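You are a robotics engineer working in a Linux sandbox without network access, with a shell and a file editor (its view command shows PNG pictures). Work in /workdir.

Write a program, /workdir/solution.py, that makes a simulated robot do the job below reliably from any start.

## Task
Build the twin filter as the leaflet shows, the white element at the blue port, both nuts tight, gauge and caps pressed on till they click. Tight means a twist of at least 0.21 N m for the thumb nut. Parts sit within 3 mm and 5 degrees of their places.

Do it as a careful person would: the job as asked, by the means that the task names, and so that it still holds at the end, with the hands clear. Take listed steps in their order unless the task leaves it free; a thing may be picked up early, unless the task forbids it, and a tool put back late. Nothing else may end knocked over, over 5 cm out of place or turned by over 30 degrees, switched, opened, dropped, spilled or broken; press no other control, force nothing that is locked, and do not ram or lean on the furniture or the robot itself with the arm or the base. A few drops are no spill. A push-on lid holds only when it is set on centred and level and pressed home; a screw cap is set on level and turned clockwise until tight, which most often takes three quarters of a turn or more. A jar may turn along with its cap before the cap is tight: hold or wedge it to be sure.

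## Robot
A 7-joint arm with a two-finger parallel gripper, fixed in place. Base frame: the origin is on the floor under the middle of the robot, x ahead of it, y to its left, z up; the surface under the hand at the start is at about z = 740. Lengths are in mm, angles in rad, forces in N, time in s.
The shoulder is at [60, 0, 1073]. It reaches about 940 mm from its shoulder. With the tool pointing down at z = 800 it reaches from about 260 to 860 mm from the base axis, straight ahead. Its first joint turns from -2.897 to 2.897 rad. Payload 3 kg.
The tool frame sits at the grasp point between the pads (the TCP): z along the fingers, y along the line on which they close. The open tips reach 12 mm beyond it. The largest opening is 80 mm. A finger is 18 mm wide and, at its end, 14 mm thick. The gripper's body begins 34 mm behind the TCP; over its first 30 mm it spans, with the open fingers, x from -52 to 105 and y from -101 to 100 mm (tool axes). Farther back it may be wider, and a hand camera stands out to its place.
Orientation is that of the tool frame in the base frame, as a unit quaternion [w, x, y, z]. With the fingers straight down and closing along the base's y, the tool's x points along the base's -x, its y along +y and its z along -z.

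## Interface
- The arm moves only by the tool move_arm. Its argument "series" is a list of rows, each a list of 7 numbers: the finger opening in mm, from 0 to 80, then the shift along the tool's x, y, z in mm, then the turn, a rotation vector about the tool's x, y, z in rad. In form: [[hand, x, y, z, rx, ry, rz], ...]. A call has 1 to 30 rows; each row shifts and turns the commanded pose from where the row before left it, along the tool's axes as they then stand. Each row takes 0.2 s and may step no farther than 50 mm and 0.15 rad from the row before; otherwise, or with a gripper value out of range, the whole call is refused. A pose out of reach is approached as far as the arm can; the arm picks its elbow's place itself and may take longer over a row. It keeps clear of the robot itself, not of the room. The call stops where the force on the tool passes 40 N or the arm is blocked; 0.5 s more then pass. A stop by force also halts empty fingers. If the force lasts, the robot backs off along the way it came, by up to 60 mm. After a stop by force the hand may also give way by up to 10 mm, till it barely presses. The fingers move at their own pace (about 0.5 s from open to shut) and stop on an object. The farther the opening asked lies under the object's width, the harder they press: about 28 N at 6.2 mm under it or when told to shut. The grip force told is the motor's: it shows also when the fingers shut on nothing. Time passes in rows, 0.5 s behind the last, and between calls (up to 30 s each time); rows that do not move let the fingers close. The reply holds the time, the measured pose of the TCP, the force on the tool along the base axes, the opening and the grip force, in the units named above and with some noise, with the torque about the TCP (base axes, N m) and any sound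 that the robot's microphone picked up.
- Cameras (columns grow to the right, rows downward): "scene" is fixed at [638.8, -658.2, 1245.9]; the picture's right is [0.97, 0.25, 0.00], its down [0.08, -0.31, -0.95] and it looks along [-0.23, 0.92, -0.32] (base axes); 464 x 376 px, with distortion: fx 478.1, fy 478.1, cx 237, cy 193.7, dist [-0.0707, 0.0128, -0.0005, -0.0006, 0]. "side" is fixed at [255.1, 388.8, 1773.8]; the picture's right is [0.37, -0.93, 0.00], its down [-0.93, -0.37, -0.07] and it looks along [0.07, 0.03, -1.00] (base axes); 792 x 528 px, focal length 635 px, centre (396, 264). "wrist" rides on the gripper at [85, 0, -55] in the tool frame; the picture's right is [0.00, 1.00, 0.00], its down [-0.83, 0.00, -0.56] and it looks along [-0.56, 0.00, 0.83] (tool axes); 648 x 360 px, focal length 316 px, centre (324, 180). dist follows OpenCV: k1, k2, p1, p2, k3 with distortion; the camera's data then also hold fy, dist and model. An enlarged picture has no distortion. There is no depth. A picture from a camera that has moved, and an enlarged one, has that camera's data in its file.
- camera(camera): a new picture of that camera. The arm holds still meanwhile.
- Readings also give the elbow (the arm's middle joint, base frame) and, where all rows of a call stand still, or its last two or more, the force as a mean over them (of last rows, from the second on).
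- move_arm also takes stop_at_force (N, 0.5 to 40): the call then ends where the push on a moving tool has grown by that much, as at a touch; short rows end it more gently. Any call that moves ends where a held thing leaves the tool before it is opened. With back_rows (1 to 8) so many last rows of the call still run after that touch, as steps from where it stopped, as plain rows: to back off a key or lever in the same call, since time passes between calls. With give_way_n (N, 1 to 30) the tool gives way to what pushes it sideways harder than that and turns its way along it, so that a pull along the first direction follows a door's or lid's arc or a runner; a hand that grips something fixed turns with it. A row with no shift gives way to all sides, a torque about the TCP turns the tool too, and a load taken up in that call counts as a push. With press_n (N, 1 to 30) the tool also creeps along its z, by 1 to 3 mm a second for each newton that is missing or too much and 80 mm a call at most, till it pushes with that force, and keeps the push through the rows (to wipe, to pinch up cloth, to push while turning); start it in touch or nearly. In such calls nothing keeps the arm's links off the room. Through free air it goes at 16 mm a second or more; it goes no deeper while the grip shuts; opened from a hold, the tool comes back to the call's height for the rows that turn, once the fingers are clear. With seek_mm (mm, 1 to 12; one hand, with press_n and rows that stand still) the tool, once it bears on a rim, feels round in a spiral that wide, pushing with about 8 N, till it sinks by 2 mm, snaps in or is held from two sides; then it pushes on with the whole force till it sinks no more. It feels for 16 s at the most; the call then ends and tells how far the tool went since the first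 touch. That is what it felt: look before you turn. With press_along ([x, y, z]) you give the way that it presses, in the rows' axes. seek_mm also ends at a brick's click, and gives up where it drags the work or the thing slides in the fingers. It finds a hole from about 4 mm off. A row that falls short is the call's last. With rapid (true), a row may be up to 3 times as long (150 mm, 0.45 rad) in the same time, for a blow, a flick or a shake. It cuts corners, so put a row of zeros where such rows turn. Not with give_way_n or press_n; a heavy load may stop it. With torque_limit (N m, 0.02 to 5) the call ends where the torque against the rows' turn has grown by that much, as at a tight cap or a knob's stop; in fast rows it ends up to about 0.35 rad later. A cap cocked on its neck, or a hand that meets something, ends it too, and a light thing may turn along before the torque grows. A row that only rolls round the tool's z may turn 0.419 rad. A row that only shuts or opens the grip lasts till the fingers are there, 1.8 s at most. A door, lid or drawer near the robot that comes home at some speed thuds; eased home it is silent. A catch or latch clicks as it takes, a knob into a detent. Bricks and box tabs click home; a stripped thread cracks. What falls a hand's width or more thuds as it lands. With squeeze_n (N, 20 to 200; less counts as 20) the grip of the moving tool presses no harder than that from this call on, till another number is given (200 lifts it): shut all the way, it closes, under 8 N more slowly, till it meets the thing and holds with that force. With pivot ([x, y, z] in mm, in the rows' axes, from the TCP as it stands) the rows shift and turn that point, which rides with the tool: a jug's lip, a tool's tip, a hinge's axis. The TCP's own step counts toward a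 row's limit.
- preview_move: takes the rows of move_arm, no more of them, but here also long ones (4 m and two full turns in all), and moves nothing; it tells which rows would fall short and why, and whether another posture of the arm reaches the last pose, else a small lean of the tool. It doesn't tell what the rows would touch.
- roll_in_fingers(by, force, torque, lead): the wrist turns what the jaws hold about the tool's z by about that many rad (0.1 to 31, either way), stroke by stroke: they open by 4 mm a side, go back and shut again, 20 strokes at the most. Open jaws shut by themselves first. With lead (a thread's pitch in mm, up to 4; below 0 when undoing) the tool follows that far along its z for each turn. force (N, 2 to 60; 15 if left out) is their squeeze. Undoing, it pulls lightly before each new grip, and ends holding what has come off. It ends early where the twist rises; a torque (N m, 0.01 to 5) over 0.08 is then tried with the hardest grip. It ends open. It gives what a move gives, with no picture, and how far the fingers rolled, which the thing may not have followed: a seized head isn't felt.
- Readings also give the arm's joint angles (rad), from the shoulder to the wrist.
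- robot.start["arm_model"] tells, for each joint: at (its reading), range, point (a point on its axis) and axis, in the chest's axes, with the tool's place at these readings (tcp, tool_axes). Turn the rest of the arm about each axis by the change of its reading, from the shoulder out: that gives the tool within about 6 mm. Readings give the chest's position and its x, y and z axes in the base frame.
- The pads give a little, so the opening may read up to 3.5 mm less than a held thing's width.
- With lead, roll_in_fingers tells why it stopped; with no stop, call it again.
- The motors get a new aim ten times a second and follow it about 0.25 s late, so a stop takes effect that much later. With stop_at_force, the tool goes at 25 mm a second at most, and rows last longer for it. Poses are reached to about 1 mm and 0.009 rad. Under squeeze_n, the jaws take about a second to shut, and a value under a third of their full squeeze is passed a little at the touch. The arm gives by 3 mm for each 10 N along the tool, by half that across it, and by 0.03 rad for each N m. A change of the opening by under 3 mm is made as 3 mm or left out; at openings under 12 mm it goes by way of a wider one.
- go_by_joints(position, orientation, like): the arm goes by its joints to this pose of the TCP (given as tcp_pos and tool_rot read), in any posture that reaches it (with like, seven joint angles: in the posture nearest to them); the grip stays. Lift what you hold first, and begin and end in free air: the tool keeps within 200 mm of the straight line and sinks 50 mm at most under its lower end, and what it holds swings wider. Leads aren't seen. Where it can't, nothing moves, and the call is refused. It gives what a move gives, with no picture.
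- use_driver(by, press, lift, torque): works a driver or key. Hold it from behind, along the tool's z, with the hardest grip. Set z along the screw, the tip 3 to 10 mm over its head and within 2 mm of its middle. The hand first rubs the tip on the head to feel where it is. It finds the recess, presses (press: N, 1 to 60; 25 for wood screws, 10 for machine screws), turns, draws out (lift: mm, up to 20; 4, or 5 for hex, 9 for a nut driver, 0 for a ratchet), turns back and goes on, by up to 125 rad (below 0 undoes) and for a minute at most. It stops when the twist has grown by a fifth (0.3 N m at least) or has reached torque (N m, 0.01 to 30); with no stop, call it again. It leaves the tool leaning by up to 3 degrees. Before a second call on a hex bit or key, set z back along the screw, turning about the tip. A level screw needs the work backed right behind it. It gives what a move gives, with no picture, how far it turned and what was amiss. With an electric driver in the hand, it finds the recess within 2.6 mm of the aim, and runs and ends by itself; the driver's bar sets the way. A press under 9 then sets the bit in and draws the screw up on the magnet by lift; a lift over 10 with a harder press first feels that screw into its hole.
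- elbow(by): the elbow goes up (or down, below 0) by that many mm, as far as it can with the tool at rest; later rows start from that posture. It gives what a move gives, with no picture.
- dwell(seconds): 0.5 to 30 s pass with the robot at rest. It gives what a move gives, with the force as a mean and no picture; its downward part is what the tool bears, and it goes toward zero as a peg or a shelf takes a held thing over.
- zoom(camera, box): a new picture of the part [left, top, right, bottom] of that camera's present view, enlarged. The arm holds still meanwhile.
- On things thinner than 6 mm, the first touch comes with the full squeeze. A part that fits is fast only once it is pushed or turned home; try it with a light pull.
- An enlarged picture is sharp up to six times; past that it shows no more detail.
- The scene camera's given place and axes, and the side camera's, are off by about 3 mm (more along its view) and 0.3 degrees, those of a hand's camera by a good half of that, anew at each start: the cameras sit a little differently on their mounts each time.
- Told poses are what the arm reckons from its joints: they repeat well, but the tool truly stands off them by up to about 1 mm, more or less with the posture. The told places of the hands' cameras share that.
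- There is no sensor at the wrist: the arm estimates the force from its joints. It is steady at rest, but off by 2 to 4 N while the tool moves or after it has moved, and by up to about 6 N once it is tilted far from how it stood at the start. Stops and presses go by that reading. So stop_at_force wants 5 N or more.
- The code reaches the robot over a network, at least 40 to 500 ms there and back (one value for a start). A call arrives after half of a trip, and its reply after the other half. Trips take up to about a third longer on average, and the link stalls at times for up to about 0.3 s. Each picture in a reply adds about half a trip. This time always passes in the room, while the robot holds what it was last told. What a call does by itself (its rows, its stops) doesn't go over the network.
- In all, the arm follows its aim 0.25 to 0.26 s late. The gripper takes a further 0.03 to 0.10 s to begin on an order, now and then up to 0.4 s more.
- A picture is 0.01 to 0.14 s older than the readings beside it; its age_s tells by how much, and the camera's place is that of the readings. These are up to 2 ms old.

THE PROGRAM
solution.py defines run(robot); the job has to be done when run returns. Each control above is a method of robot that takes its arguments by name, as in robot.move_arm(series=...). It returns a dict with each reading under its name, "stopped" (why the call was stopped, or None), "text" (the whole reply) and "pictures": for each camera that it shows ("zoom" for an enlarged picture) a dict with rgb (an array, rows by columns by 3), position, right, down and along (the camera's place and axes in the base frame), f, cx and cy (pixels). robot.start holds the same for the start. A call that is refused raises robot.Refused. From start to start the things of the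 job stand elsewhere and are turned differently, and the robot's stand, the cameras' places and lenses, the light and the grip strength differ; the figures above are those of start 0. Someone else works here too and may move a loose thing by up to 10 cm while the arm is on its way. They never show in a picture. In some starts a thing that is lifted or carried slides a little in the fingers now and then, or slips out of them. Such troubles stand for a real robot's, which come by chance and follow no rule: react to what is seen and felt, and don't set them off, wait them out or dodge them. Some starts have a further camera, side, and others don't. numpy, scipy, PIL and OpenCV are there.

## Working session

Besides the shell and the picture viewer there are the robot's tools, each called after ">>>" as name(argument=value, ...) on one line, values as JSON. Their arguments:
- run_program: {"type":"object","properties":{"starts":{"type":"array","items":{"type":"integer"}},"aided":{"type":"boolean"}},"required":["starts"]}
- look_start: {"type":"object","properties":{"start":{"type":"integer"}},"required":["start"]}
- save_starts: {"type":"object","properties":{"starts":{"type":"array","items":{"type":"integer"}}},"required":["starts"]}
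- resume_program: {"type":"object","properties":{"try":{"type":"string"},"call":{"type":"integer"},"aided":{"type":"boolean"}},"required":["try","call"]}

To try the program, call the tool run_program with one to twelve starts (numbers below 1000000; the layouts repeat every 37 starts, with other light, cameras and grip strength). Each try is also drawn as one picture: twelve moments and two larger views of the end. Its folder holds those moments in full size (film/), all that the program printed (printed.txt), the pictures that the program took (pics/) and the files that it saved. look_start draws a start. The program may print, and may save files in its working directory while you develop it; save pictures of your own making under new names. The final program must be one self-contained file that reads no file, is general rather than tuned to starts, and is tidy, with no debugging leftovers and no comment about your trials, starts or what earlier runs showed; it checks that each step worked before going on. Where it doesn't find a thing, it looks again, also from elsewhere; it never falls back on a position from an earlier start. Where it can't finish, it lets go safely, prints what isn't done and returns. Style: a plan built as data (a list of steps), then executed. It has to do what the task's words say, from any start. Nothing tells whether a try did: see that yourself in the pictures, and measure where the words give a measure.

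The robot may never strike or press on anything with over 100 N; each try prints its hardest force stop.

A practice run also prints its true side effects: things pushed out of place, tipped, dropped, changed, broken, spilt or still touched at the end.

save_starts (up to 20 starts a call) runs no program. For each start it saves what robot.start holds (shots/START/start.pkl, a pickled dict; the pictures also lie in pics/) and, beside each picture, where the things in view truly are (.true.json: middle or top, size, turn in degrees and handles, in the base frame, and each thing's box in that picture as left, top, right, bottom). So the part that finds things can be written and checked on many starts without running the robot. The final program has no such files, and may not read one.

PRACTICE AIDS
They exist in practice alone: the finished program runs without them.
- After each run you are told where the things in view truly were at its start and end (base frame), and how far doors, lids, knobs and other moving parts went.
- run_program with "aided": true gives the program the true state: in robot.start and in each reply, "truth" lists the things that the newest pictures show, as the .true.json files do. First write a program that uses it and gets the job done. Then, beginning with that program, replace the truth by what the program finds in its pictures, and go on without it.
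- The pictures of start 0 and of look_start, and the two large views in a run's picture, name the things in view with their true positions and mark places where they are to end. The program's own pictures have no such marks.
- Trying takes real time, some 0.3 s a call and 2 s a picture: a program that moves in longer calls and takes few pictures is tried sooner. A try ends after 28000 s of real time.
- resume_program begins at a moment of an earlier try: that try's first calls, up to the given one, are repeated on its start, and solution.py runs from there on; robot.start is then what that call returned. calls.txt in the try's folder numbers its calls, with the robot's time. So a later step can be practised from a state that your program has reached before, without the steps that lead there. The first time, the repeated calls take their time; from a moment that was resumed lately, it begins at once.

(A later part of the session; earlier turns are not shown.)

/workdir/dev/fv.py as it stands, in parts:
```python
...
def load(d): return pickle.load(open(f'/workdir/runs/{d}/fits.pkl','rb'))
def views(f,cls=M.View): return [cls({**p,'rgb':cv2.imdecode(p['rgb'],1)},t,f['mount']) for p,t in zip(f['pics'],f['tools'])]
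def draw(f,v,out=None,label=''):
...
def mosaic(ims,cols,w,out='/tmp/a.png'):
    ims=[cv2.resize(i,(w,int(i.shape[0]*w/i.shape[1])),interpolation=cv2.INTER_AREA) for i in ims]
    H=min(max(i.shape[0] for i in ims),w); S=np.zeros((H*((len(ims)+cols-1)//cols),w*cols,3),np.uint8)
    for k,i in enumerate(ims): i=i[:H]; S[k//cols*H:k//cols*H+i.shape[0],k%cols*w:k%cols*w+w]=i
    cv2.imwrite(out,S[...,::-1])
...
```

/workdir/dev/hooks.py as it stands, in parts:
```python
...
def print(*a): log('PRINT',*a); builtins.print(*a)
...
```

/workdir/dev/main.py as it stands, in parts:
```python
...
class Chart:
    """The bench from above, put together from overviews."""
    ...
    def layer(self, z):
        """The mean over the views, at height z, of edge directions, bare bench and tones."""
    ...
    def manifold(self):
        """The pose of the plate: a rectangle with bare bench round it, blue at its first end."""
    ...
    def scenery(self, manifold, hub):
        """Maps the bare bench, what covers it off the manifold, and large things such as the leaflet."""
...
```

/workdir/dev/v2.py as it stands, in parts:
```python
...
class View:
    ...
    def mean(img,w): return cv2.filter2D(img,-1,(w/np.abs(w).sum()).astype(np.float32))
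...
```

>>> run_program(starts=[2,12,13,16], aided=true)

```text
start 2: the program ran to its end; ended at 1004 s after 494 calls; force stops 0; side effects: none; picture: runs/020_start2/film.png
truly, at the start (base frame, mm): filter manifold middle [414.0, 462.0, 802.0], turned -44.0 degrees; seal ring middle [508.0, 618.0, 755.0], turned -46.0 degrees; support core middle [493.0, 540.0, 767.0], turned -45.0 degrees; white filter element middle [533.0, 266.0, 767.0], turned 86.0 degrees; polished tube middle [92.0, 660.0, 775.0], turned -46.0 degrees; tube lid middle [320.0, 389.0, 748.0], turned -143.0 degrees; seal ring middle [563.0, 562.0, 755.0], turned -46.0 degrees; support core middle [621.0, 431.0, 767.0], turned -36.0 degrees; black filter element middle [228.0, 605.0, 767.0], turned 119.0 degrees; polished tube middle [388.0, 332.0, 775.0], turned -40.0 degrees; tube lid middle [778.0, 309.0, 748.0], turned 90.0 degrees; thumb nut middle [256.0, 687.0, 749.0], turned -129.0 degrees; blue port cap middle [418.0, 677.0, 751.0], turned -157.0 degrees; thumb nut middle [709.0, 465.0, 749.0], turned 132.0 degrees; red port cap middle [576.0, 470.0, 751.0], turned -180.0 degrees; pressure gauge middle [586.0, 356.0, 756.0], turned 58.0 degrees
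truly, at the end (base frame, mm): filter manifold middle [414.0, 462.0, 802.0], turned -44.0 degrees; seal ring middle [462.0, 432.0, 768.0], turned -109.0 degrees; support core middle [382.0, 509.0, 805.0], turned -38.0 degrees; white filter element middle [382.0, 509.0, 805.0], turned 134.0 degrees; polished tube middle [92.0, 660.0, 775.0], turned -46.0 degrees; tube lid middle [320.0, 389.0, 748.0], turned -143.0 degrees; seal ring middle [382.0, 508.0, 768.0], turned -36.0 degrees; support core middle [463.0, 432.0, 805.0], turned 165.0 degrees; black filter element middle [82.0, 604.0, 761.0], turned 87.0 degrees; polished tube middle [388.0, 332.0, 775.0], turned -40.0 degrees; tube lid middle [778.0, 309.0, 748.0], turned 90.0 degrees; thumb nut middle [256.0, 687.0, 749.0], turned -129.0 degrees; blue port cap middle [418.0, 677.0, 751.0], turned -157.0 degrees; thumb nut middle [709.0, 465.0, 749.0], turned 132.0 degrees; red port cap middle [575.0, 486.0, 751.0], turned 164.0 degrees; pressure gauge middle [586.0, 356.0, 756.0], turned 58.0 degrees
Setback: test drop.
Setback: test drop.
Setback: test drop.
Setback: test drop.
Setback: the arm didn't get through (stopped in row 4: the held thing left the tool; the commanded pose is now the measured one).
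Setback: test drop.
Setback: the white element has moved.
Setback: test drop.
Setback: the arm didn't get through (stopped in row 24: the held thing left the tool; the commanded pose is now the measured one).
Setback: the black element can't be taken where it is.
Setback: the black element can't be taken where it is.

start 12: the program ran to its end; ended at 1886 s after 922 calls; force stops 0; side effects: none; picture: runs/020_start12/film.png
truly, at the start (base frame, mm): filter manifold middle [354.0, 451.0, 802.0], turned 102.0 degrees; seal ring middle [477.0, 630.0, 755.0], turned -59.0 degrees; support core middle [141.0, 516.0, 767.0], turned -162.0 degrees; white filter element middle [515.0, 345.0, 767.0], turned 147.0 degrees; polished tube middle [38.0, 684.0, 775.0], turned 79.0 degrees; tube lid middle [96.0, 801.0, 748.0], turned -81.0 degrees; seal ring middle [518.0, 563.0, 755.0], turned -59.0 degrees; support core middle [479.0, 207.0, 767.0], turned -75.0 degrees; black filter element middle [265.0, 626.0, 767.0], turned 45.0 degrees; polished tube middle [623.0, 353.0, 775.0], turned 76.0 degrees; tube lid middle [603.0, 190.0, 748.0], turned 162.0 degrees; thumb nut middle [213.0, 777.0, 749.0], turned 99.0 degrees; blue port cap middle [354.0, 749.0, 751.0], turned -28.0 degrees; thumb nut middle [645.0, 274.0, 749.0], turned 42.0 degrees; red port cap middle [661.0, 497.0, 751.0], turned 108.0 degrees; pressure gauge middle [786.0, 354.0, 756.0], turned 87.0 degrees
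truly, at the end (base frame, mm): filter manifold middle [354.0, 451.0, 802.0], turned 102.0 degrees; seal ring middle [330.0, 502.0, 768.0], turned -63.0 degrees; support core middle [354.0, 395.0, 805.0], turned 168.0 degrees; white filter element middle [355.0, 395.0, 805.0], turned 169.0 degrees; polished tube middle [353.0, 396.0, 805.0], turned 31.0 degrees; tube lid middle [330.0, 502.0, 841.0], turned -154.0 degrees; seal ring middle [353.0, 394.0, 768.0], turned -18.0 degrees; support core middle [331.0, 503.0, 805.0], turned -54.0 degrees; black filter element middle [331.0, 504.0, 805.0], turned 33.0 degrees; polished tube middle [331.0, 502.0, 805.0], turned -117.0 degrees; tube lid middle [353.0, 396.0, 841.0], turned -161.0 degrees; thumb nut middle [331.0, 503.0, 857.0], turned -3.0 degrees; blue port cap middle [366.0, 333.0, 782.0], turned -45.0 degrees; thumb nut middle [353.0, 395.0, 857.0], turned 6.0 degrees; red port cap middle [318.0, 564.0, 782.0], turned -5.0 degrees; pressure gauge middle [383.0, 457.0, 788.0], turned -138.0 degrees
Setback: test drop.
Setback: test drop.
Setback: test drop.
Setback: test drop.
Setback: test drop.
Setback: test drop.
Setback: test drop.
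Setback: test drop.
Setback: test drop.
Setback: test drop.
Setback: test drop.
Setback: test drop.
Setback: test drop.
Setback: test drop.
Setback: test drop.

start 13: the program ran to its end; ended at 2342 s after 1075 calls; force stops 0; side effects: none; picture: runs/020_start13/film.png
truly, at the start (base frame, mm): filter manifold middle [376.0, 481.0, 802.0], turned 136.0 degrees; seal ring middle [515.0, 623.0, 755.0], turned -61.0 degrees; support core middle [369.0, 807.0, 767.0], turned 175.0 degrees; white filter element middle [575.0, 378.0, 767.0], turned 86.0 degrees; polished tube middle [159.0, 829.0, 775.0], turned 98.0 degrees; tube lid middle [203.0, 596.0, 748.0], turned 13.0 degrees; seal ring middle [553.0, 554.0, 755.0], turned -61.0 degrees; support core middle [543.0, 446.0, 767.0], turned -73.0 degrees; black filter element middle [281.0, 759.0, 767.0], turned -29.0 degrees; polished tube middle [518.0, 285.0, 775.0], turned -60.0 degrees; tube lid middle [708.0, 165.0, 748.0], turned -63.0 degrees; thumb nut middle [332.0, 681.0, 749.0], turned -92.0 degrees; blue port cap middle [417.0, 712.0, 751.0], turned -69.0 degrees; thumb nut middle [657.0, 487.0, 749.0], turned -51.0 degrees; red port cap middle [616.0, 445.0, 751.0], turned 131.0 degrees; pressure gauge middle [682.0, 359.0, 756.0], turned 161.0 degrees
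truly, at the end (base frame, mm): filter manifold middle [375.0, 480.0, 802.0], turned 136.0 degrees; seal ring middle [407.0, 432.0, 768.0], turned -154.0 degrees; support core middle [327.0, 509.0, 805.0], turned 139.0 degrees; white filter element middle [408.0, 433.0, 805.0], turned 93.0 degrees; polished tube middle [406.0, 434.0, 805.0], turned 29.0 degrees; tube lid middle [406.0, 434.0, 841.0], turned 20.0 degrees; seal ring middle [326.0, 508.0, 768.0], turned -27.0 degrees; support core middle [407.0, 433.0, 805.0], turned -13.0 degrees; black filter element middle [328.0, 510.0, 805.0], turned -38.0 degrees; polished tube middle [327.0, 508.0, 805.0], turned -24.0 degrees; tube lid middle [327.0, 509.0, 841.0], turned -16.0 degrees; thumb nut middle [327.0, 509.0, 857.0], turned -108.0 degrees; blue port cap middle [452.0, 389.0, 782.0], turned -45.0 degrees; thumb nut middle [406.0, 433.0, 857.0], turned -119.0 degrees; red port cap middle [281.0, 553.0, 782.0], turned -93.0 degrees; pressure gauge middle [395.0, 501.0, 788.0], turned -179.0 degrees
Setback: test drop.
Setback: test drop.
Setback: test drop.
Setback: test drop.
Setback: test drop.
Setback: test drop.
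Setback: test drop.
Setback: the tube can't be taken where it is.
Setback: the arm didn't get through (stopped in row 2: the held thing left the tool; the commanded pose is now the measured one).
Setback: test drop.
Setback: test drop.
Setback: test drop.
Setback: the arm didn't get through (stopped in row 4: the held thing left the tool; the commanded pose is now the measured one).
Setback: test drop.
Setback: the thumb nut doesn't get tight.
Setback: test drop.
Setback: test drop.
Setback: test drop.

start 16: the program ran to its end; ended at 651 s after 340 calls; force stops 0; side effects: tf base is still touched; picture: runs/020_start16/film.png
truly, at the start (base frame, mm): filter manifold middle [357.0, 440.0, 802.0], turned 157.0 degrees; seal ring middle [549.0, 501.0, 755.0], turned -43.0 degrees; support core middle [386.0, 645.0, 767.0], turned -49.0 degrees; white filter element middle [559.0, 356.0, 767.0], turned -114.0 degrees; polished tube middle [149.0, 806.0, 775.0], turned -102.0 degrees; tube lid middle [380.0, 769.0, 748.0], turned 2.0 degrees; seal ring middle [606.0, 448.0, 755.0], turned -43.0 degrees; support core middle [615.0, 568.0, 767.0], turned -101.0 degrees; black filter element middle [206.0, 614.0, 767.0], turned -34.0 degrees; polished tube middle [513.0, 228.0, 775.0], turned -67.0 degrees; tube lid middle [702.0, 195.0, 748.0], turned -19.0 degrees; thumb nut middle [434.0, 570.0, 749.0], turned 50.0 degrees; blue port cap middle [479.0, 657.0, 751.0], turned -177.0 degrees; thumb nut middle [665.0, 368.0, 749.0], turned 97.0 degrees; red port cap middle [725.0, 452.0, 751.0], turned 53.0 degrees; pressure gauge middle [774.0, 358.0, 756.0], turned 97.0 degrees
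truly, at the end (base frame, mm): filter manifold middle [357.0, 440.0, 802.0], turned 157.0 degrees; seal ring middle [404.0, 407.0, 768.0], turned -133.0 degrees; support core middle [404.0, 408.0, 805.0], turned -79.0 degrees; white filter element middle [546.0, 417.0, 760.0], turned 175.0 degrees; polished tube middle [149.0, 806.0, 775.0], turned -102.0 degrees; tube lid middle [380.0, 769.0, 748.0], turned 2.0 degrees; seal ring middle [302.0, 449.0, 768.0], turned -18.0 degrees; support core middle [303.0, 451.0, 805.0], turned -89.0 degrees; black filter element middle [206.0, 614.0, 767.0], turned -34.0 degrees; polished tube middle [513.0, 228.0, 775.0], turned -67.0 degrees; tube lid middle [702.0, 195.0, 748.0], turned -19.0 degrees; thumb nut middle [434.0, 570.0, 749.0], turned 50.0 degrees; blue port cap middle [479.0, 657.0, 751.0], turned -177.0 degrees; thumb nut middle [665.0, 368.0, 749.0], turned 97.0 degrees; red port cap middle [725.0, 452.0, 751.0], turned 53.0 degrees; pressure gauge middle [774.0, 358.0, 756.0], turned 97.0 degrees
Setback: test drop.
Setback: test drop.
Setback: test drop.
Setback: test drop.
Setback: test drop.
Setback: the fingers met something over the white element.
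Setback: the fingers met something over the white element.
Setback: the fingers met something over the white element.
```

```bash
cd /workdir/runs; grep -hE "EXAMINE" 020_start*/log.txt | sed -E 's/np.float64//; s/array//' | grep -vE "tilt 0 cpu" | cut -c8-210; echo; awk '$1>800' 020_start2/log.txt | grep -vE "fit |#" | cut -c1-190 | tail -24; echo; awk '$1>440' 020_start16/log.txt | cut -c1-190 | head -24
```

```text
  EXAMINE tube [678. 445.] {0.0: 0.09, 1.6: 0.35} -> (([685.3, 448.9, 769.4]), 1.57, 0.84) truth d [ 0.68 -1.94] z [730.0, 806.0] tilt 90 cpu 3
  EXAMINE tube [557. 370.] {0.0: 0.48, 1.6: 0.11} -> (([557.3, 373.7, 775. ]), 0.0, 0.0) truth d [ 0.7  -1.66] z [740.0, 810.0] tilt 180 cpu 5
  EXAMINE red cap [653. 493.] {0.0: 0.25, 3.1: 0.2, 1.6: 0.51} -> (([654.3, 492.6, 751.1]), 1.57, 4.04) truth d [ 0.66 -1.59] z [736.0, 765.0] tilt 90 cpu 3
  EXAMINE support core [523. 462.] {0.0: 0.05, 1.6: 0.33} -> (([525. , 459. , 749.2]), 1.57, 2.74) truth d [-1.    0.04] z [736.0, 762.0] tilt 90 cpu 4
  EXAMINE support core [572. 170.] {0.0: 0.51, 1.6: 0.1} -> (([569.3, 170.4, 767.5]), 0.0, 0.0) truth d [-0.29  0.63] z [740.0, 795.0] tilt 180 cpu 4
  EXAMINE thumb nut [336. 658.] {0.0: 0.21, 3.1: 0.2, 1.6: 0.38} -> (([335.2, 653.4, 754.4]), 1.57, 4.96) truth d [-0.18  0.65] z [734.0, 773.0] tilt 90 cpu 6
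  EXAMINE white element [548. 403.] {0.0: 0.12, 1.6: 0.42} -> (([545.5, 418. , 760. ]), 1.57, 1.5) truth d [ 0.52 -1.04] z [735.0, 786.0] tilt 90 cpu 4
  EXAMINE white element [545. 449.] {0.0: 0.09, 1.6: 0.38} -> (([545.6, 418. , 760.2]), 1.57, 1.47) truth d [ 0.45 -1.05] z [735.0, 786.0] tilt 90 cpu 3
  EXAMINE white element [543. 405.] {0.0: 0.09, 1.6: 0.43} -> (([545.5, 418.2, 760. ]), 1.57, 1.5) truth d [ 0.54 -1.18] z [735.0, 786.0] tilt 90 cpu 4
  EXAMINE seal ring [492. 622.] {0.0: 0.78, 0.1: 0.94, 0.3: 0.93, 0.4: 0.88, 0.5: 0.79} -> (([494.1, 623. , 753.6]), 0.15, 3.12) truth d [-0.06 -0.03] z [742.0, 765.0] tilt 13 cpu 2
  EXAMINE support core [567. 473.] {0.0: 0.12, 1.6: 0.33} -> (([573.4, 461.5, 749.2]), 1.57, 2.6) truth d [ 0.56 -0.47] z [736.0, 762.0] tilt 90 cpu 4
  EXAMINE support core [668. 257.] {0.0: 0.51, 1.6: 0.11} -> (([668.5, 251.1, 767.5]), 0.0, 0.0) truth d [ 0.5  -0.12] z [740.0, 795.0] tilt 180 cpu 4
  EXAMINE support core [725. 277.] {0.0: 0.07, 1.6: 0.33} -> (([730.1, 279.6, 749. ]), 1.57, 0.6) truth d [-0.05 -0.6 ] z [736.0, 762.0] tilt 90 cpu 4
  EXAMINE black element [123. 550.] {0.0: 0.09, 1.6: 0.43} -> (([122.9, 520.2, 760.4]), 1.57, 1.8) truth d [ 0.07 -0.24] z [736.0, 786.0] tilt 90 cpu 5
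  EXAMINE black element [ 82. 599.] {0.0: 0.05, 1.6: 0.44} -> (([ 81.4, 604.4, 759.8]), 1.57, 3.1) truth d [ 0.57 -0.38] z [740.0, 782.0] tilt 90 cpu 3
  EXAMINE black element [ 74. 600.] {0.0: 0.04, 1.6: 0.4} -> (([ 81.8, 604.4, 760. ]), 1.57, 3.1) truth d [ 0.24 -0.35] z [740.0, 782.0] tilt 90 cpu 3

 890.3 PRINT Setback: the arm didn't get through (stopped in row 24: the held thing left the tool; the commanded pose is now the measured one).
 949.2   EXAMINE black element [ 82. 599.] {0.0: 0.05, 1.6: 0.44} -> (array([ 81.4, 604.4, 759.8]), 1.57, 3.1) truth d [ 0.57 -0.38] z [740.0, 782.0] tilt 90 cpu 3
 949.2 survey cpu 17.7 10 []
 949.2   att r/twist/lean [605.22  -1.61  -0.5 ] room -11.1
 949.2   att r/twist/lean [605.22   1.54   0.5 ] room -11.1
 949.2   att r/twist/lean [605.22   1.54   0.  ] room -15.7
 949.2   att r/twist/lean [605.22  -1.61   0.3 ] room -23.4
 949.2   att r/twist/lean [605.01  -1.55   0.8 ] room -17.4
 949.2   att r/twist/lean [605.01  -1.55   0.5 ] room -19.7
 949.2   att r/twist/lean [605.01  -1.55   0.  ] room -26.8
 949.2   att r/twist/lean [605.01  -1.55  -0.5 ] room -26.8
 949.2 PRINT Setback: the black element can't be taken where it is.
1003.9   EXAMINE black element [ 74. 600.] {0.0: 0.04, 1.6: 0.4} -> (array([ 81.8, 604.4, 760. ]), 1.57, 3.1) truth d [ 0.24 -0.35] z [740.0, 782.0] tilt 90 cpu 3
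1003.9 survey cpu 14.3 10 []
1003.9   att r/twist/lean [605.2   -1.61  -0.5 ] room -12.7
1003.9   att r/twist/lean [605.2   -1.61  -0.3 ] room -12.4
1003.9   att r/twist/lean [605.2   -1.61   0.  ] room -16.9
1003.9   att r/twist/lean [605.2   -1.61   0.3 ] room -24.8
1003.9   att r/twist/lean [605.    -1.55   0.8 ] room -17.3
1003.9   att r/twist/lean [605.    -1.55   0.5 ] room -20.1
1003.9   att r/twist/lean [605.    -1.55   0.  ] room -27.9
1003.9   att r/twist/lean [605.     1.59   0.3 ] room -27.9
1003.9 PRINT Setback: the black element can't be taken where it is.
1003.9 FAILED black element

 441.2    #240 move {'stop_at_force': 12} [606.  565.9 792.7] F [-0.7, -0.5, 1.0] gap 31.9  
 442.4    #241 move  [606.3 566.2 793.1] F [-0.6, -1.0, 1.6] gap 18.0  
 442.4    fit see_held (4.6, 1.4) d [ 0.  -0.6  0.2] tilt 0.004 share 0.43
 442.4   grasped [-0.14  0.   -1.9 ] lean 0.00 top z 795.0 truth d [-0.16 -1.14] z [740.0, 795.0] tilt 0
 442.4   att r/twist/lean [511.65   2.48   0.  ] room 21.6
 448.2    fit see_held (4.6, 1.4) d [ 0.  -0.2  0.6] tilt 0.007 share 0.43
 448.2   held [-0.14  0.   -1.9 ] lean 0.00 top z 936.3 truth d [ 0.19 -0.86] z [881.0, 936.0] tilt 0
 448.2    fit find (22.5, 0) d [0.4 0.4 0. ] tilt 0.000 share 0.60
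 454.7    #247 move {'stop_at_force': 9} [302.5 451.7 829.8] F [0.4, -1.3, 0.8] gap 18.0 stopped in row 12: the force on the tool changed b 
 456.1    #248 move  [302.5 451.7 829.7] F [0.7, -0.6, 0.1] gap 29.0  
 459.6    fit on_site (4.6, 1.4) d [ 0.6  0.6 -4. ] tilt 0.000 share 0.48
 459.6   SITE support core 0.0 truth d [ 1.24 -0.25] z [777.0, 832.0] tilt 0
 459.6 STEP #253 white element stud at the blue port [0.316, 0.047, 0.826, 2.489, -0.061, 0.616, -2.37]
 459.6   att r/twist/lean [612.74   2.4    0.  ] room 19.2
 463.7    fit find (10.6, 1) d [0.6 0.4 0. ] tilt 0.000 share 0.69
 465.6    fit find (10.6, 1) d [0.4 0.  0. ] tilt 0.000 share 0.61
 467.5    #258 move {'stop_at_force': 12} [557.8 357.3 793.3] F [-0.2, -0.5, 1.2] gap 54.2  
 468.7    #259 move  [557.9 357.3 793.4] F [-0.3, -0.1, 1.2] gap 40.3  
 468.7    fit see_held (10.6, 1) d [ 0.  -0.6  0. ] tilt 0.003 share 0.48
 468.7   grasped [ 1.12  0.   -1.6 ] lean 0.00 top z 795.0 truth d [-0.   -1.11] z [740.0, 795.0] tilt 0
 468.7 DROP white element 80
 471.4    #262 move  [565.4 355.5 873.2] F [-0.4, -1.7, -0.3] gap 67.3  
 472.8    #263 move  [565.4 355.5 873.2] F [-0.3, -1.8, -0.2] gap 0.0  
 472.8 PRINT Setback: test drop.
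```

```bash
cd /workdir/runs; grep -B9 -A1 "tube can't" 020_start13/log.txt | cut -c1-190; grep -B14 -A16 "get tight" 020_start13/log.txt | cut -c1-210
```

```text
1036.3    fit find (25, 1.3) d [ 0.  -0.2  0. ] tilt 0.000 share 0.67
1038.6    #533 move {'stop_at_force': 12} [566.6 191.  803.4] F [1.3, 2.1, 0.1] gap 68.4  
1040.0    #534 move  [567.  190.6 803.7] F [0.9, 0.5, 0.6] gap 55.4  
1040.0    fit see_held (25, 1.3) d [-0.  -1.   1.6] tilt 0.011 share 0.34
1040.0   grasped [ 0.22  0.   -6.63] lean 0.35 top z 810.0 truth d [ 0.04 -0.68] z [740.0, 810.0] tilt 0
1040.0   att r/twist/lean [540.     1.19   0.35] room 35.2
1047.6    #537 move {'stop_at_force': 12} [566.2 190.1 816. ] F [1.1, -0.2, 0.4] gap 55.4  
1050.3    #538 move {'stop_at_force': 6} [565.2 190.8 803.7] F [1.4, 1.6, 1.3] gap 55.4 stopped in row 9: the force on the tool changed by 
1051.6    #539 move  [565.2 190.8 803.7] F [1.8, 1.6, 1.1] gap 65.6  
1053.2 PRINT Setback: the tube can't be taken where it is.
1054.5    #541 move  [565.  190.3 894.6] F [0.4, 0.7, -2.0] gap 73.5  
1814.6    #859 move {'stop_at_force': 12} [178.3 646.9 754.4] F [1.5, 0.7, 1.0] gap 42.2  
1815.9    #860 move  [178.  646.8 754.2] F [1.0, 0.7, 1.1] gap 29.5  
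1815.9    fit see_held (4.2, 0) d [0.  0.  0.4] tilt 0.018 share 0.46
1815.9   grasped [-0.07  0.   -2.8 ] lean 0.00 top z 757.0 truth d [-1.06  0.22] z [740.0, 757.0] tilt 0
1815.9   att r/twist/lean [576.05  -1.15   0.  ] room 2.2
1820.7    fit see_held (4.2, 0) d [-0.  -0.2  0. ] tilt 0.009 share 0.46
1820.7   held [-0.07  0.   -2.8 ] lean 0.00 top z 897.1 truth d [-0.44 -0.2 ] z [880.0, 897.0] tilt 0
1820.7    fit find (4.4, 0.3) d [ 0.2 -1.4  0. ] tilt 0.000 share 0.44
1820.7    fit find (3, 0) d [-0.2  0.8  0. ] tilt 0.000 share 0.35
1824.6    #867 move {'stop_at_force': 9} [328.  509.1 870.4] F [0.9, -0.9, 0.8] gap 29.5 stopped in row 2: the force on the tool changed by 
1886.7    #868 roll {'by': 31, 'lead': 1.25, 'torque': 0.35} [327.2 508.9 868.1] F [1.5, -2.0, 0.0] gap 45.5  {'fingers rolled': 16.93, 'strokes': 6}
1948.8    #869 roll {'by': 31, 'lead': 1.25, 'torque': 0.35} [327.3 508.9 864.8] F [2.0, -0.1, -0.4] gap 45.5  {'fingers rolled': 15.708, 'strokes': 6}
1984.5    #870 roll {'by': 31, 'lead': 1.25, 'torque': 0.35} [327.3 508.6 864. ] F [2.4, 0.0, 0.1] gap 43.1 it turns too hard, or the strokes slip, at about 0 {'fingers rolled': 5.585, 'strokes': 4}
1985.9    #871 move  [327.3 508.6 864. ] F [2.4, 0.0, 0.1] gap 39.2  
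1985.9 PRINT Setback: the thumb nut doesn't get tight.
1987.2    #872 move  [327.3 508.6 864. ] F [2.4, 0.0, 0.1] gap 47.3  
1991.9    fit on_site (4.2, 0) d [-0.8 -0.4 -4.6] tilt 0.000 share 0.57
1991.9   SITE thumb nut -0.6 truth d [-1.2  -0.23] z [849.0, 866.0] tilt 0
1996.1    fit on_site (4.2, 0) d [-0.6 -0.4 -4.8] tilt 0.000 share 0.54
1996.1   SITE thumb nut -0.8 truth d [-1.2  -0.23] z [849.0, 866.0] tilt 0
1996.1   att r/twist/lean [574.87  -1.64   0.  ] room 2.2
1996.1   att r/twist/lean [574.54  -1.08   0.35] room -0.2
1996.1   att r/twist/lean [574.79  -1.5    0.55] room -0.7
1996.1   att r/twist/lean [574.96  -1.64   0.75] room -0.5
2002.3    fit find (4.2, 0) d [0.  0.2 0. ] tilt 0.000 share 0.61
2004.0    fit find (4.2, 0) d [ 0.2 -0.4  0. ] tilt 0.000 share 0.45
2006.2    #888 move {'stop_at_force': 12} [327.5 509.2 863.5] F [2.0, -1.0, 0.4] gap 42.2  
2007.5    #889 move  [327.2 508.7 863.1] F [-0.1, -3.4, 1.5] gap 28.6  
2007.5    fit see_held (4.2, 0) d [-0.   0.2 -0.2] tilt 0.009 share 0.37
2007.5   grasped [-0.15  0.   -2.1 ] lean 0.00 top z 865.2 truth d [-0.34  0.39] z [849.0, 866.0] tilt 0
2008.7    #891 move {'stop_at_force': 9} [327.2 508.7 863.1] F [1.4, -1.7, -0.1] gap 28.6  
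```

```bash
cd /workdir/runs; grep -A22 "get tight" 020_start13/log.txt | tail -6| cut -c1-210; awk '$1>880 && $1<1040' 020_start13/log.txt | grep -E "att|DROP|STEP|EXAM" | cut -c1-120 | head -30;  echo; awk '$1>473' 020_start16/log.txt | cut -c1-190 | tail -22;  awk '$1>780 && $1<891' 020_start2/log.txt | cut -c1-170 | tail -22; cd ../dev; python3 - <<'E'
from fv import *
ims=[]
for d in (2,16):
    f=[f for f in load(f'020_start{d}') if f['who']=='examine'][-1]
    for v in views(f)[:3]: im=draw(f,v); h,w=im.shape[:2]; ims.append(im[:,max(0,w//2-h*6//10):w//2+h*6//10])
mosaic(ims,3,400)
E
```

```text
2030.6    #892 roll {'by': 31, 'lead': 1.25, 'torque': 0.35} [326.8 509.  863.9] F [0.8, 0.7, 0.0] gap 45.1 the twist at the wrist rose to the torque asked fo {'fingers rolled': 1.187, 'strokes': 3}
2031.7    #893 move  [326.8 509.  863.9] F [0.7, 0.7, 0.0] gap 38.9  
2035.1    fit on_site (4.2, 0) d [-1.  -0.6 -4.8] tilt 0.000 share 0.59
2035.1   SITE thumb nut -0.8 truth d [-1.2  -0.23] z [849.0, 866.0] tilt 0
2035.1 STEP #898 gauge gauge port [0.949, 0.339, 0.227, 2.056, -0.113, 0.763, -1.147]
2035.1   att r/twist/lean [718.16   1.24   0.  ] room 40.7
 887.2   att r/twist/lean [554.13   1.91   0.  ] room -4.4
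 887.2   att r/twist/lean [554.24   1.63   0.35] room 23.1
 887.2   att r/twist/lean [679.71   2.11   0.  ] room 37.3
 897.1   att r/twist/lean [555.89   2.46   0.  ] room 11.6
 915.6 STEP #468 tube stud at the red port [0.358, 0.209, 0.574, 2.29, -0.183, 0.681, -2.286]
 915.6   att r/twist/lean [554.13   2.4    0.  ] room -4.4
 915.6   att r/twist/lean [554.24   1.63   0.35] room 23.1
 927.0   att r/twist/lean [540.     1.19   0.35] room 35.0
 940.7   att r/twist/lean [540.78   1.18   0.  ] room -27.4
 940.7   att r/twist/lean [540.01   1.19   0.35] room 35.2
 949.8   att r/twist/lean [540.     1.19   0.35] room 35.2
 962.8   att r/twist/lean [541.12   1.18   0.  ] room -27.4
 962.8   att r/twist/lean [540.35   1.19   0.35] room 35.2
 972.6   att r/twist/lean [540.     1.19   0.35] room 35.3
 985.7   att r/twist/lean [540.65   1.18   0.  ] room -27.4
 985.7   att r/twist/lean [539.88   1.19   0.35] room 35.2
 995.0   att r/twist/lean [540.     1.19   0.35] room 35.1
1007.9   att r/twist/lean [540.88   1.19   0.  ] room -27.4
1007.9   att r/twist/lean [540.11   1.19   0.35] room 35.2
1017.7   att r/twist/lean [540.     1.19   0.35] room 35.1
1030.5   att r/twist/lean [541.46   1.19   0.  ] room -27.4
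1030.5   att r/twist/lean [540.69   1.19   0.35] room 35.3

 574.1   att r/twist/lean [653.53   0.74   0.  ] room -0.4
 574.1   att r/twist/lean [653.53   0.74  -0.5 ] room -4.1
 574.1   att r/twist/lean [628.03   0.77  -0.5 ] room -5.8
 574.1   att r/twist/lean [628.03   0.77  -0.3 ] room -3.4
 574.1   att r/twist/lean [628.03   0.77   0.  ] room -2.7
 574.1   att r/twist/lean [628.03   0.77   0.3 ] room -2.6
 585.9    #313 move {'stop_at_force': 12} [547.4 435.5 778.3] F [-1.2, -0.5, 1.3] gap 53.9 stopped in row 7: the force on the tool changed by 
 585.9 PRINT Setback: the fingers met something over the white element.
 587.0    #314 move  [547.3 435.6 778.4] F [-0.2, 0.2, -0.7] gap 61.8  
 639.1   EXAMINE white element [543. 405.] {0.0: 0.09, 1.6: 0.43} -> (array([545.5, 418.2, 760. ]), 1.57, 1.5) truth d [ 0.54 -1.18] z [735.0, 786.0] tilt 90 cpu 4
 639.1 survey cpu 17.2 11 []
 639.1   att r/twist/lean [653.13   0.77   0.8 ] room -3.3
 639.1   att r/twist/lean [653.13   0.77   0.5 ] room -3.0
 639.1   att r/twist/lean [653.13   0.77   0.  ] room -1.4
 639.1   att r/twist/lean [653.13   0.77  -0.5 ] room -4.3
 639.1   att r/twist/lean [628.48   0.81  -0.5 ] room -4.4
 639.1   att r/twist/lean [628.48   0.81  -0.3 ] room -3.1
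 639.1   att r/twist/lean [628.48   0.81   0.  ] room -2.0
 639.1   att r/twist/lean [628.48   0.81   0.3 ] room -2.1
 651.1    #340 move {'stop_at_force': 12} [546.7 435.6 778.9] F [-0.9, -1.6, 1.3] gap 54.5 stopped in row 7: the force on the tool changed by 
 651.1 PRINT Setback: the fingers met something over the white element.
 651.1 FAILED white element
 814.4    #412 move {'stop_at_force': 12} [227.2 604.5 793.6] F [0.8, -2.0, 2.0] gap 53.8  
 815.7    #413 move  [227.2 604.5 793.8] F [0.6, -1.9, 1.6] gap 40.3  
 815.7    fit see_held (10.6, 1) d [ 0.  -0.4  0.2] tilt -0.003 share 0.56
 815.7   grasped [-0.48  0.   -1.2 ] lean -0.00 top z 795.0 truth d [ 0.34 -0.6 ] z [740.0, 795.0] tilt 0
 815.7 DROP black element 99
 818.9    #416 move  [233.9 601.8 892.8] F [1.1, 0.3, -1.1] gap 67.2  {'heard': 'thud'}
 820.4    #417 move  [233.9 601.8 892.8] F [1.1, 0.4, -1.2] gap 0.0  
 820.4 PRINT Setback: test drop.
 821.7    #418 move  [233.9 601.8 892.8] F [1.0, 0.4, -1.1] gap 8.1  
 869.3   EXAMINE black element [123. 550.] {0.0: 0.09, 1.6: 0.43} -> (array([122.9, 520.2, 760.4]), 1.57, 1.8) truth d [ 0.07 -0.24] z [736.0, 786.0] tilt 90 cpu 5
 869.3 survey cpu 15.6 10 []
 869.3   att r/twist/lean [540.6    0.34   0.8 ] room -5.9
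 869.3   att r/twist/lean [540.6    0.34   0.5 ] room 10.3
 869.3   att r/twist/lean [507.72   0.36  -0.5 ] room -32.2
 869.3   att r/twist/lean [507.72   0.36  -0.3 ] room -14.0
 869.3   att r/twist/lean [507.72   0.36   0.  ] room 12.7
 883.1    #442 move {'stop_at_force': 12} [118.9 537.9 760.8] F [1.6, -0.6, 1.1] gap 54.3  
 884.4    #443 move  [118.9 537.8 761. ] F [0.8, -1.0, 0.7] gap 40.3  
 884.4   grasped [-8.59  0.   -4.06] lean -1.07 top z 760.4 truth d [-0.03 -0.26] z [735.0, 786.0] tilt 90
 884.4   att r/twist/lean [600.     2.24  -0.8 ] room 28.4
 890.3    #444 move  [205.4 578.6 929.2] F [-0.7, -0.4, 0.2] gap 0.0 stopped in row 24: the held thing left the tool; t {'heard': 'thud'}
 890.3 PRINT Setback: the arm didn't get through (stopped in row 24: the held thing left the tool; the commanded pose is now the measured one).
```

View /tmp/a.png

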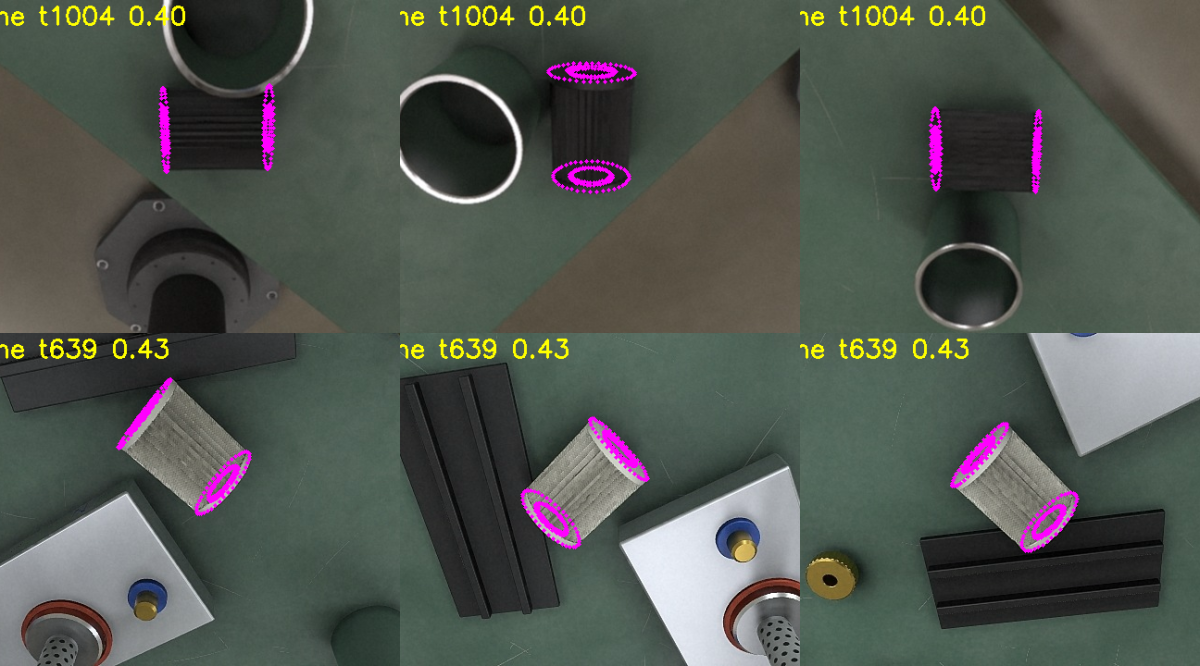

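```bash
cd /workdir/dev; cat > sv.py <<'E'
from fv import *
def chart(f):
    c=M.Chart(views(f,M.Overview)); m=c.manifold(); c.scenery(m,np.array([60.,0])); return c,m
def picture(c):
    t=c.layer(M.BENCH)[2]; L=np.exp(t[...,0])*90
    im=np.clip(np.stack([L*np.exp(t[...,2]/2-t[...,1]/3),L*np.exp(t[...,1]*2/3+.17),L*np.exp(-t[...,2]/2-t[...,1]/3)],-1),0,255)
    h=np.clip((c.heights-M.BENCH)/280,0,1)[...,None]; m=(c.heights>M.BENCH)[...,None]
    im=np.where(m,im*0.4+np.array([255,0,0])*0.3+h*np.array([0,180,0]),im)
    return np.ascontiguousarray(np.uint8(np.clip(im,0,255))[::-1])
if __name__=='__main__':
    ims=[]
    for a in sys.argv[2:]:
        d,t=a.split(':'); f=[f for f in load(d) if f['who']=='survey' and f['t']<float(t)][-1]; ims.append(picture(chart(f)[0]))
    mosaic(ims,min(3,len(ims)),int(sys.argv[1]))
E
python3 sv.py 500 020_start13:920 020_start13:100 020_start2:1010
```

```text
(no output)
```

View /tmp/a.png

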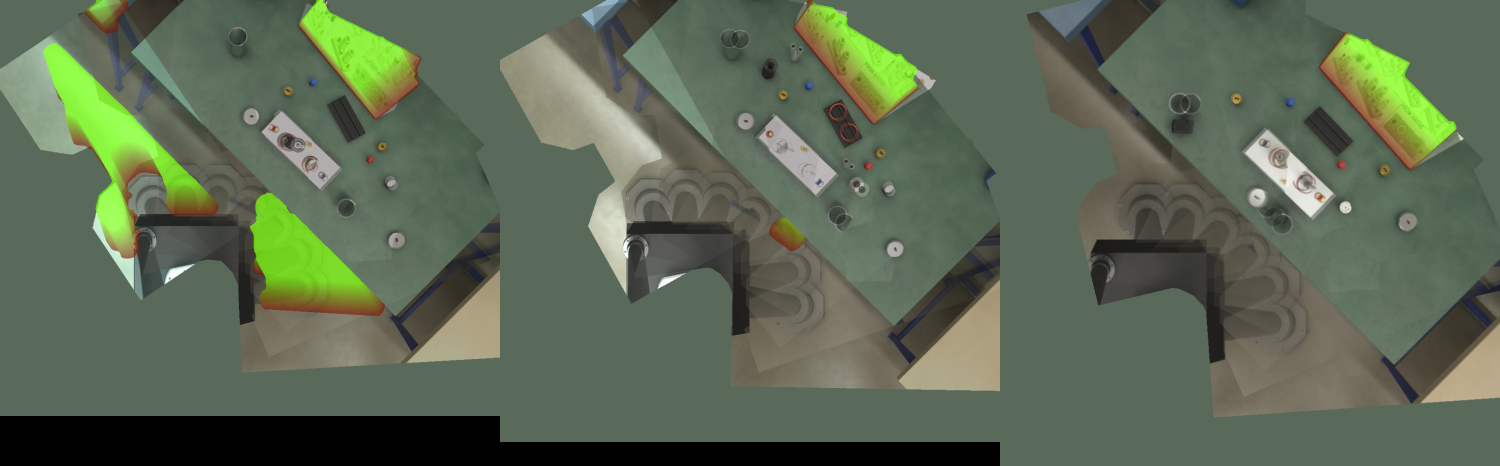

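```bash
cd /workdir/dev; python3 - <<'E'
from sv import *
import glob,os
ims=[]
f=[f for f in load('020_start13') if f['who']=='survey' and f['t']<920][-1]
for v in views(f,M.Overview):
    r,g,b=cv2.split(v.logs); t=cv2.merge([(r+g+b)/3,g-(r+b)/2,r-b]); soft=cv2.blur(t,(3,3)); greens=(soft[...,1]>0.09)&(np.abs(soft[...,2])<0.3)
    print(greens.mean().round(3),(t-v.tones)[0,0],v.bare.mean().round(3))
    if greens.mean()<0.2: ims+=[v.picture['rgb'],np.uint8(v.bare[...,None]*[255,255,255])]
mosaic(ims,4,350)
for d in ('020_start13','020_start12','020_start2','020_start16','018_start11','018_start5','018_start3','018_start14','019_start4','019_start6'):
    R=[]
    for f in [f for f in load(d) if f['who']=='survey'][:6]:
        for v in views(f,M.Overview):
            r,g,b=cv2.split(v.logs); t=cv2.merge([(r+g+b)/3,g-(r+b)/2,r-b]); soft=cv2.blur(t,(3,3)); greens=(soft[...,1]>0.09)&(np.abs(soft[...,2])<0.3)
            R.append([greens.mean(),*(t-v.tones)[0,0]])
    R=np.array(R); a=R[R[:,0]>0.15]; print(d,a.min(0),a.max(0),'|',R[R[:,0]<=0.15].min(0) if (R[:,0]<=.15).any() else '')
E
```

```text
0.555 [ 5.03  0.19 -0.03] 0.506
0.287 [ 4.98  0.18 -0.02] 0.192
0.505 [ 4.97  0.19 -0.03] 0.482
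0.397 [ 4.98  0.18 -0.02] 0.375
0.525 [ 4.96  0.18 -0.03] 0.507
0.342 [ 4.91  0.18 -0.03] 0.311
0.129 [4.48 0.1  0.22] 0.51
020_start13 [ 0.17  4.54  0.1  -0.03] [0.59 5.51 0.19 0.21] | [ 0.01  4.41  0.09 -0.03]
020_start12 [ 0.17  4.61  0.13 -0.13] [ 0.56  4.88  0.14 -0.12] | [ 0.11  4.75  0.13 -0.13]
020_start2 [ 0.16  4.63  0.14 -0.03] [ 0.54  4.81  0.16 -0.02] | [ 0.04  4.74  0.15 -0.03]
020_start16 [ 0.18  4.61  0.15 -0.11] [ 0.58  4.87  0.17 -0.1 ] | [ 0.08  4.72  0.16 -0.11]
018_start11 [ 0.15  4.66  0.16 -0.11] [ 0.6   4.96  0.17 -0.09] | [ 0.15  4.84  0.17 -0.11]
018_start5 [ 0.18  4.69  0.15 -0.  ] [0.61 4.95 0.16 0.01] | 
018_start3 [0.21 4.63 0.16 0.05] [0.59 4.88 0.17 0.06] | 
018_start14 [ 0.16  4.69  0.15 -0.04] [ 0.51  4.84  0.17 -0.03] | [ 0.08  4.79  0.16 -0.04]
019_start4 [ 0.15  4.61  0.17 -0.02] [ 0.58  4.87  0.18 -0.01] | [ 0.12  4.11  0.12 -0.01]
019_start6 [0.18 4.6  0.14 0.03] [0.56 4.81 0.16 0.04] | [0.07 4.92 0.15 0.03]
```

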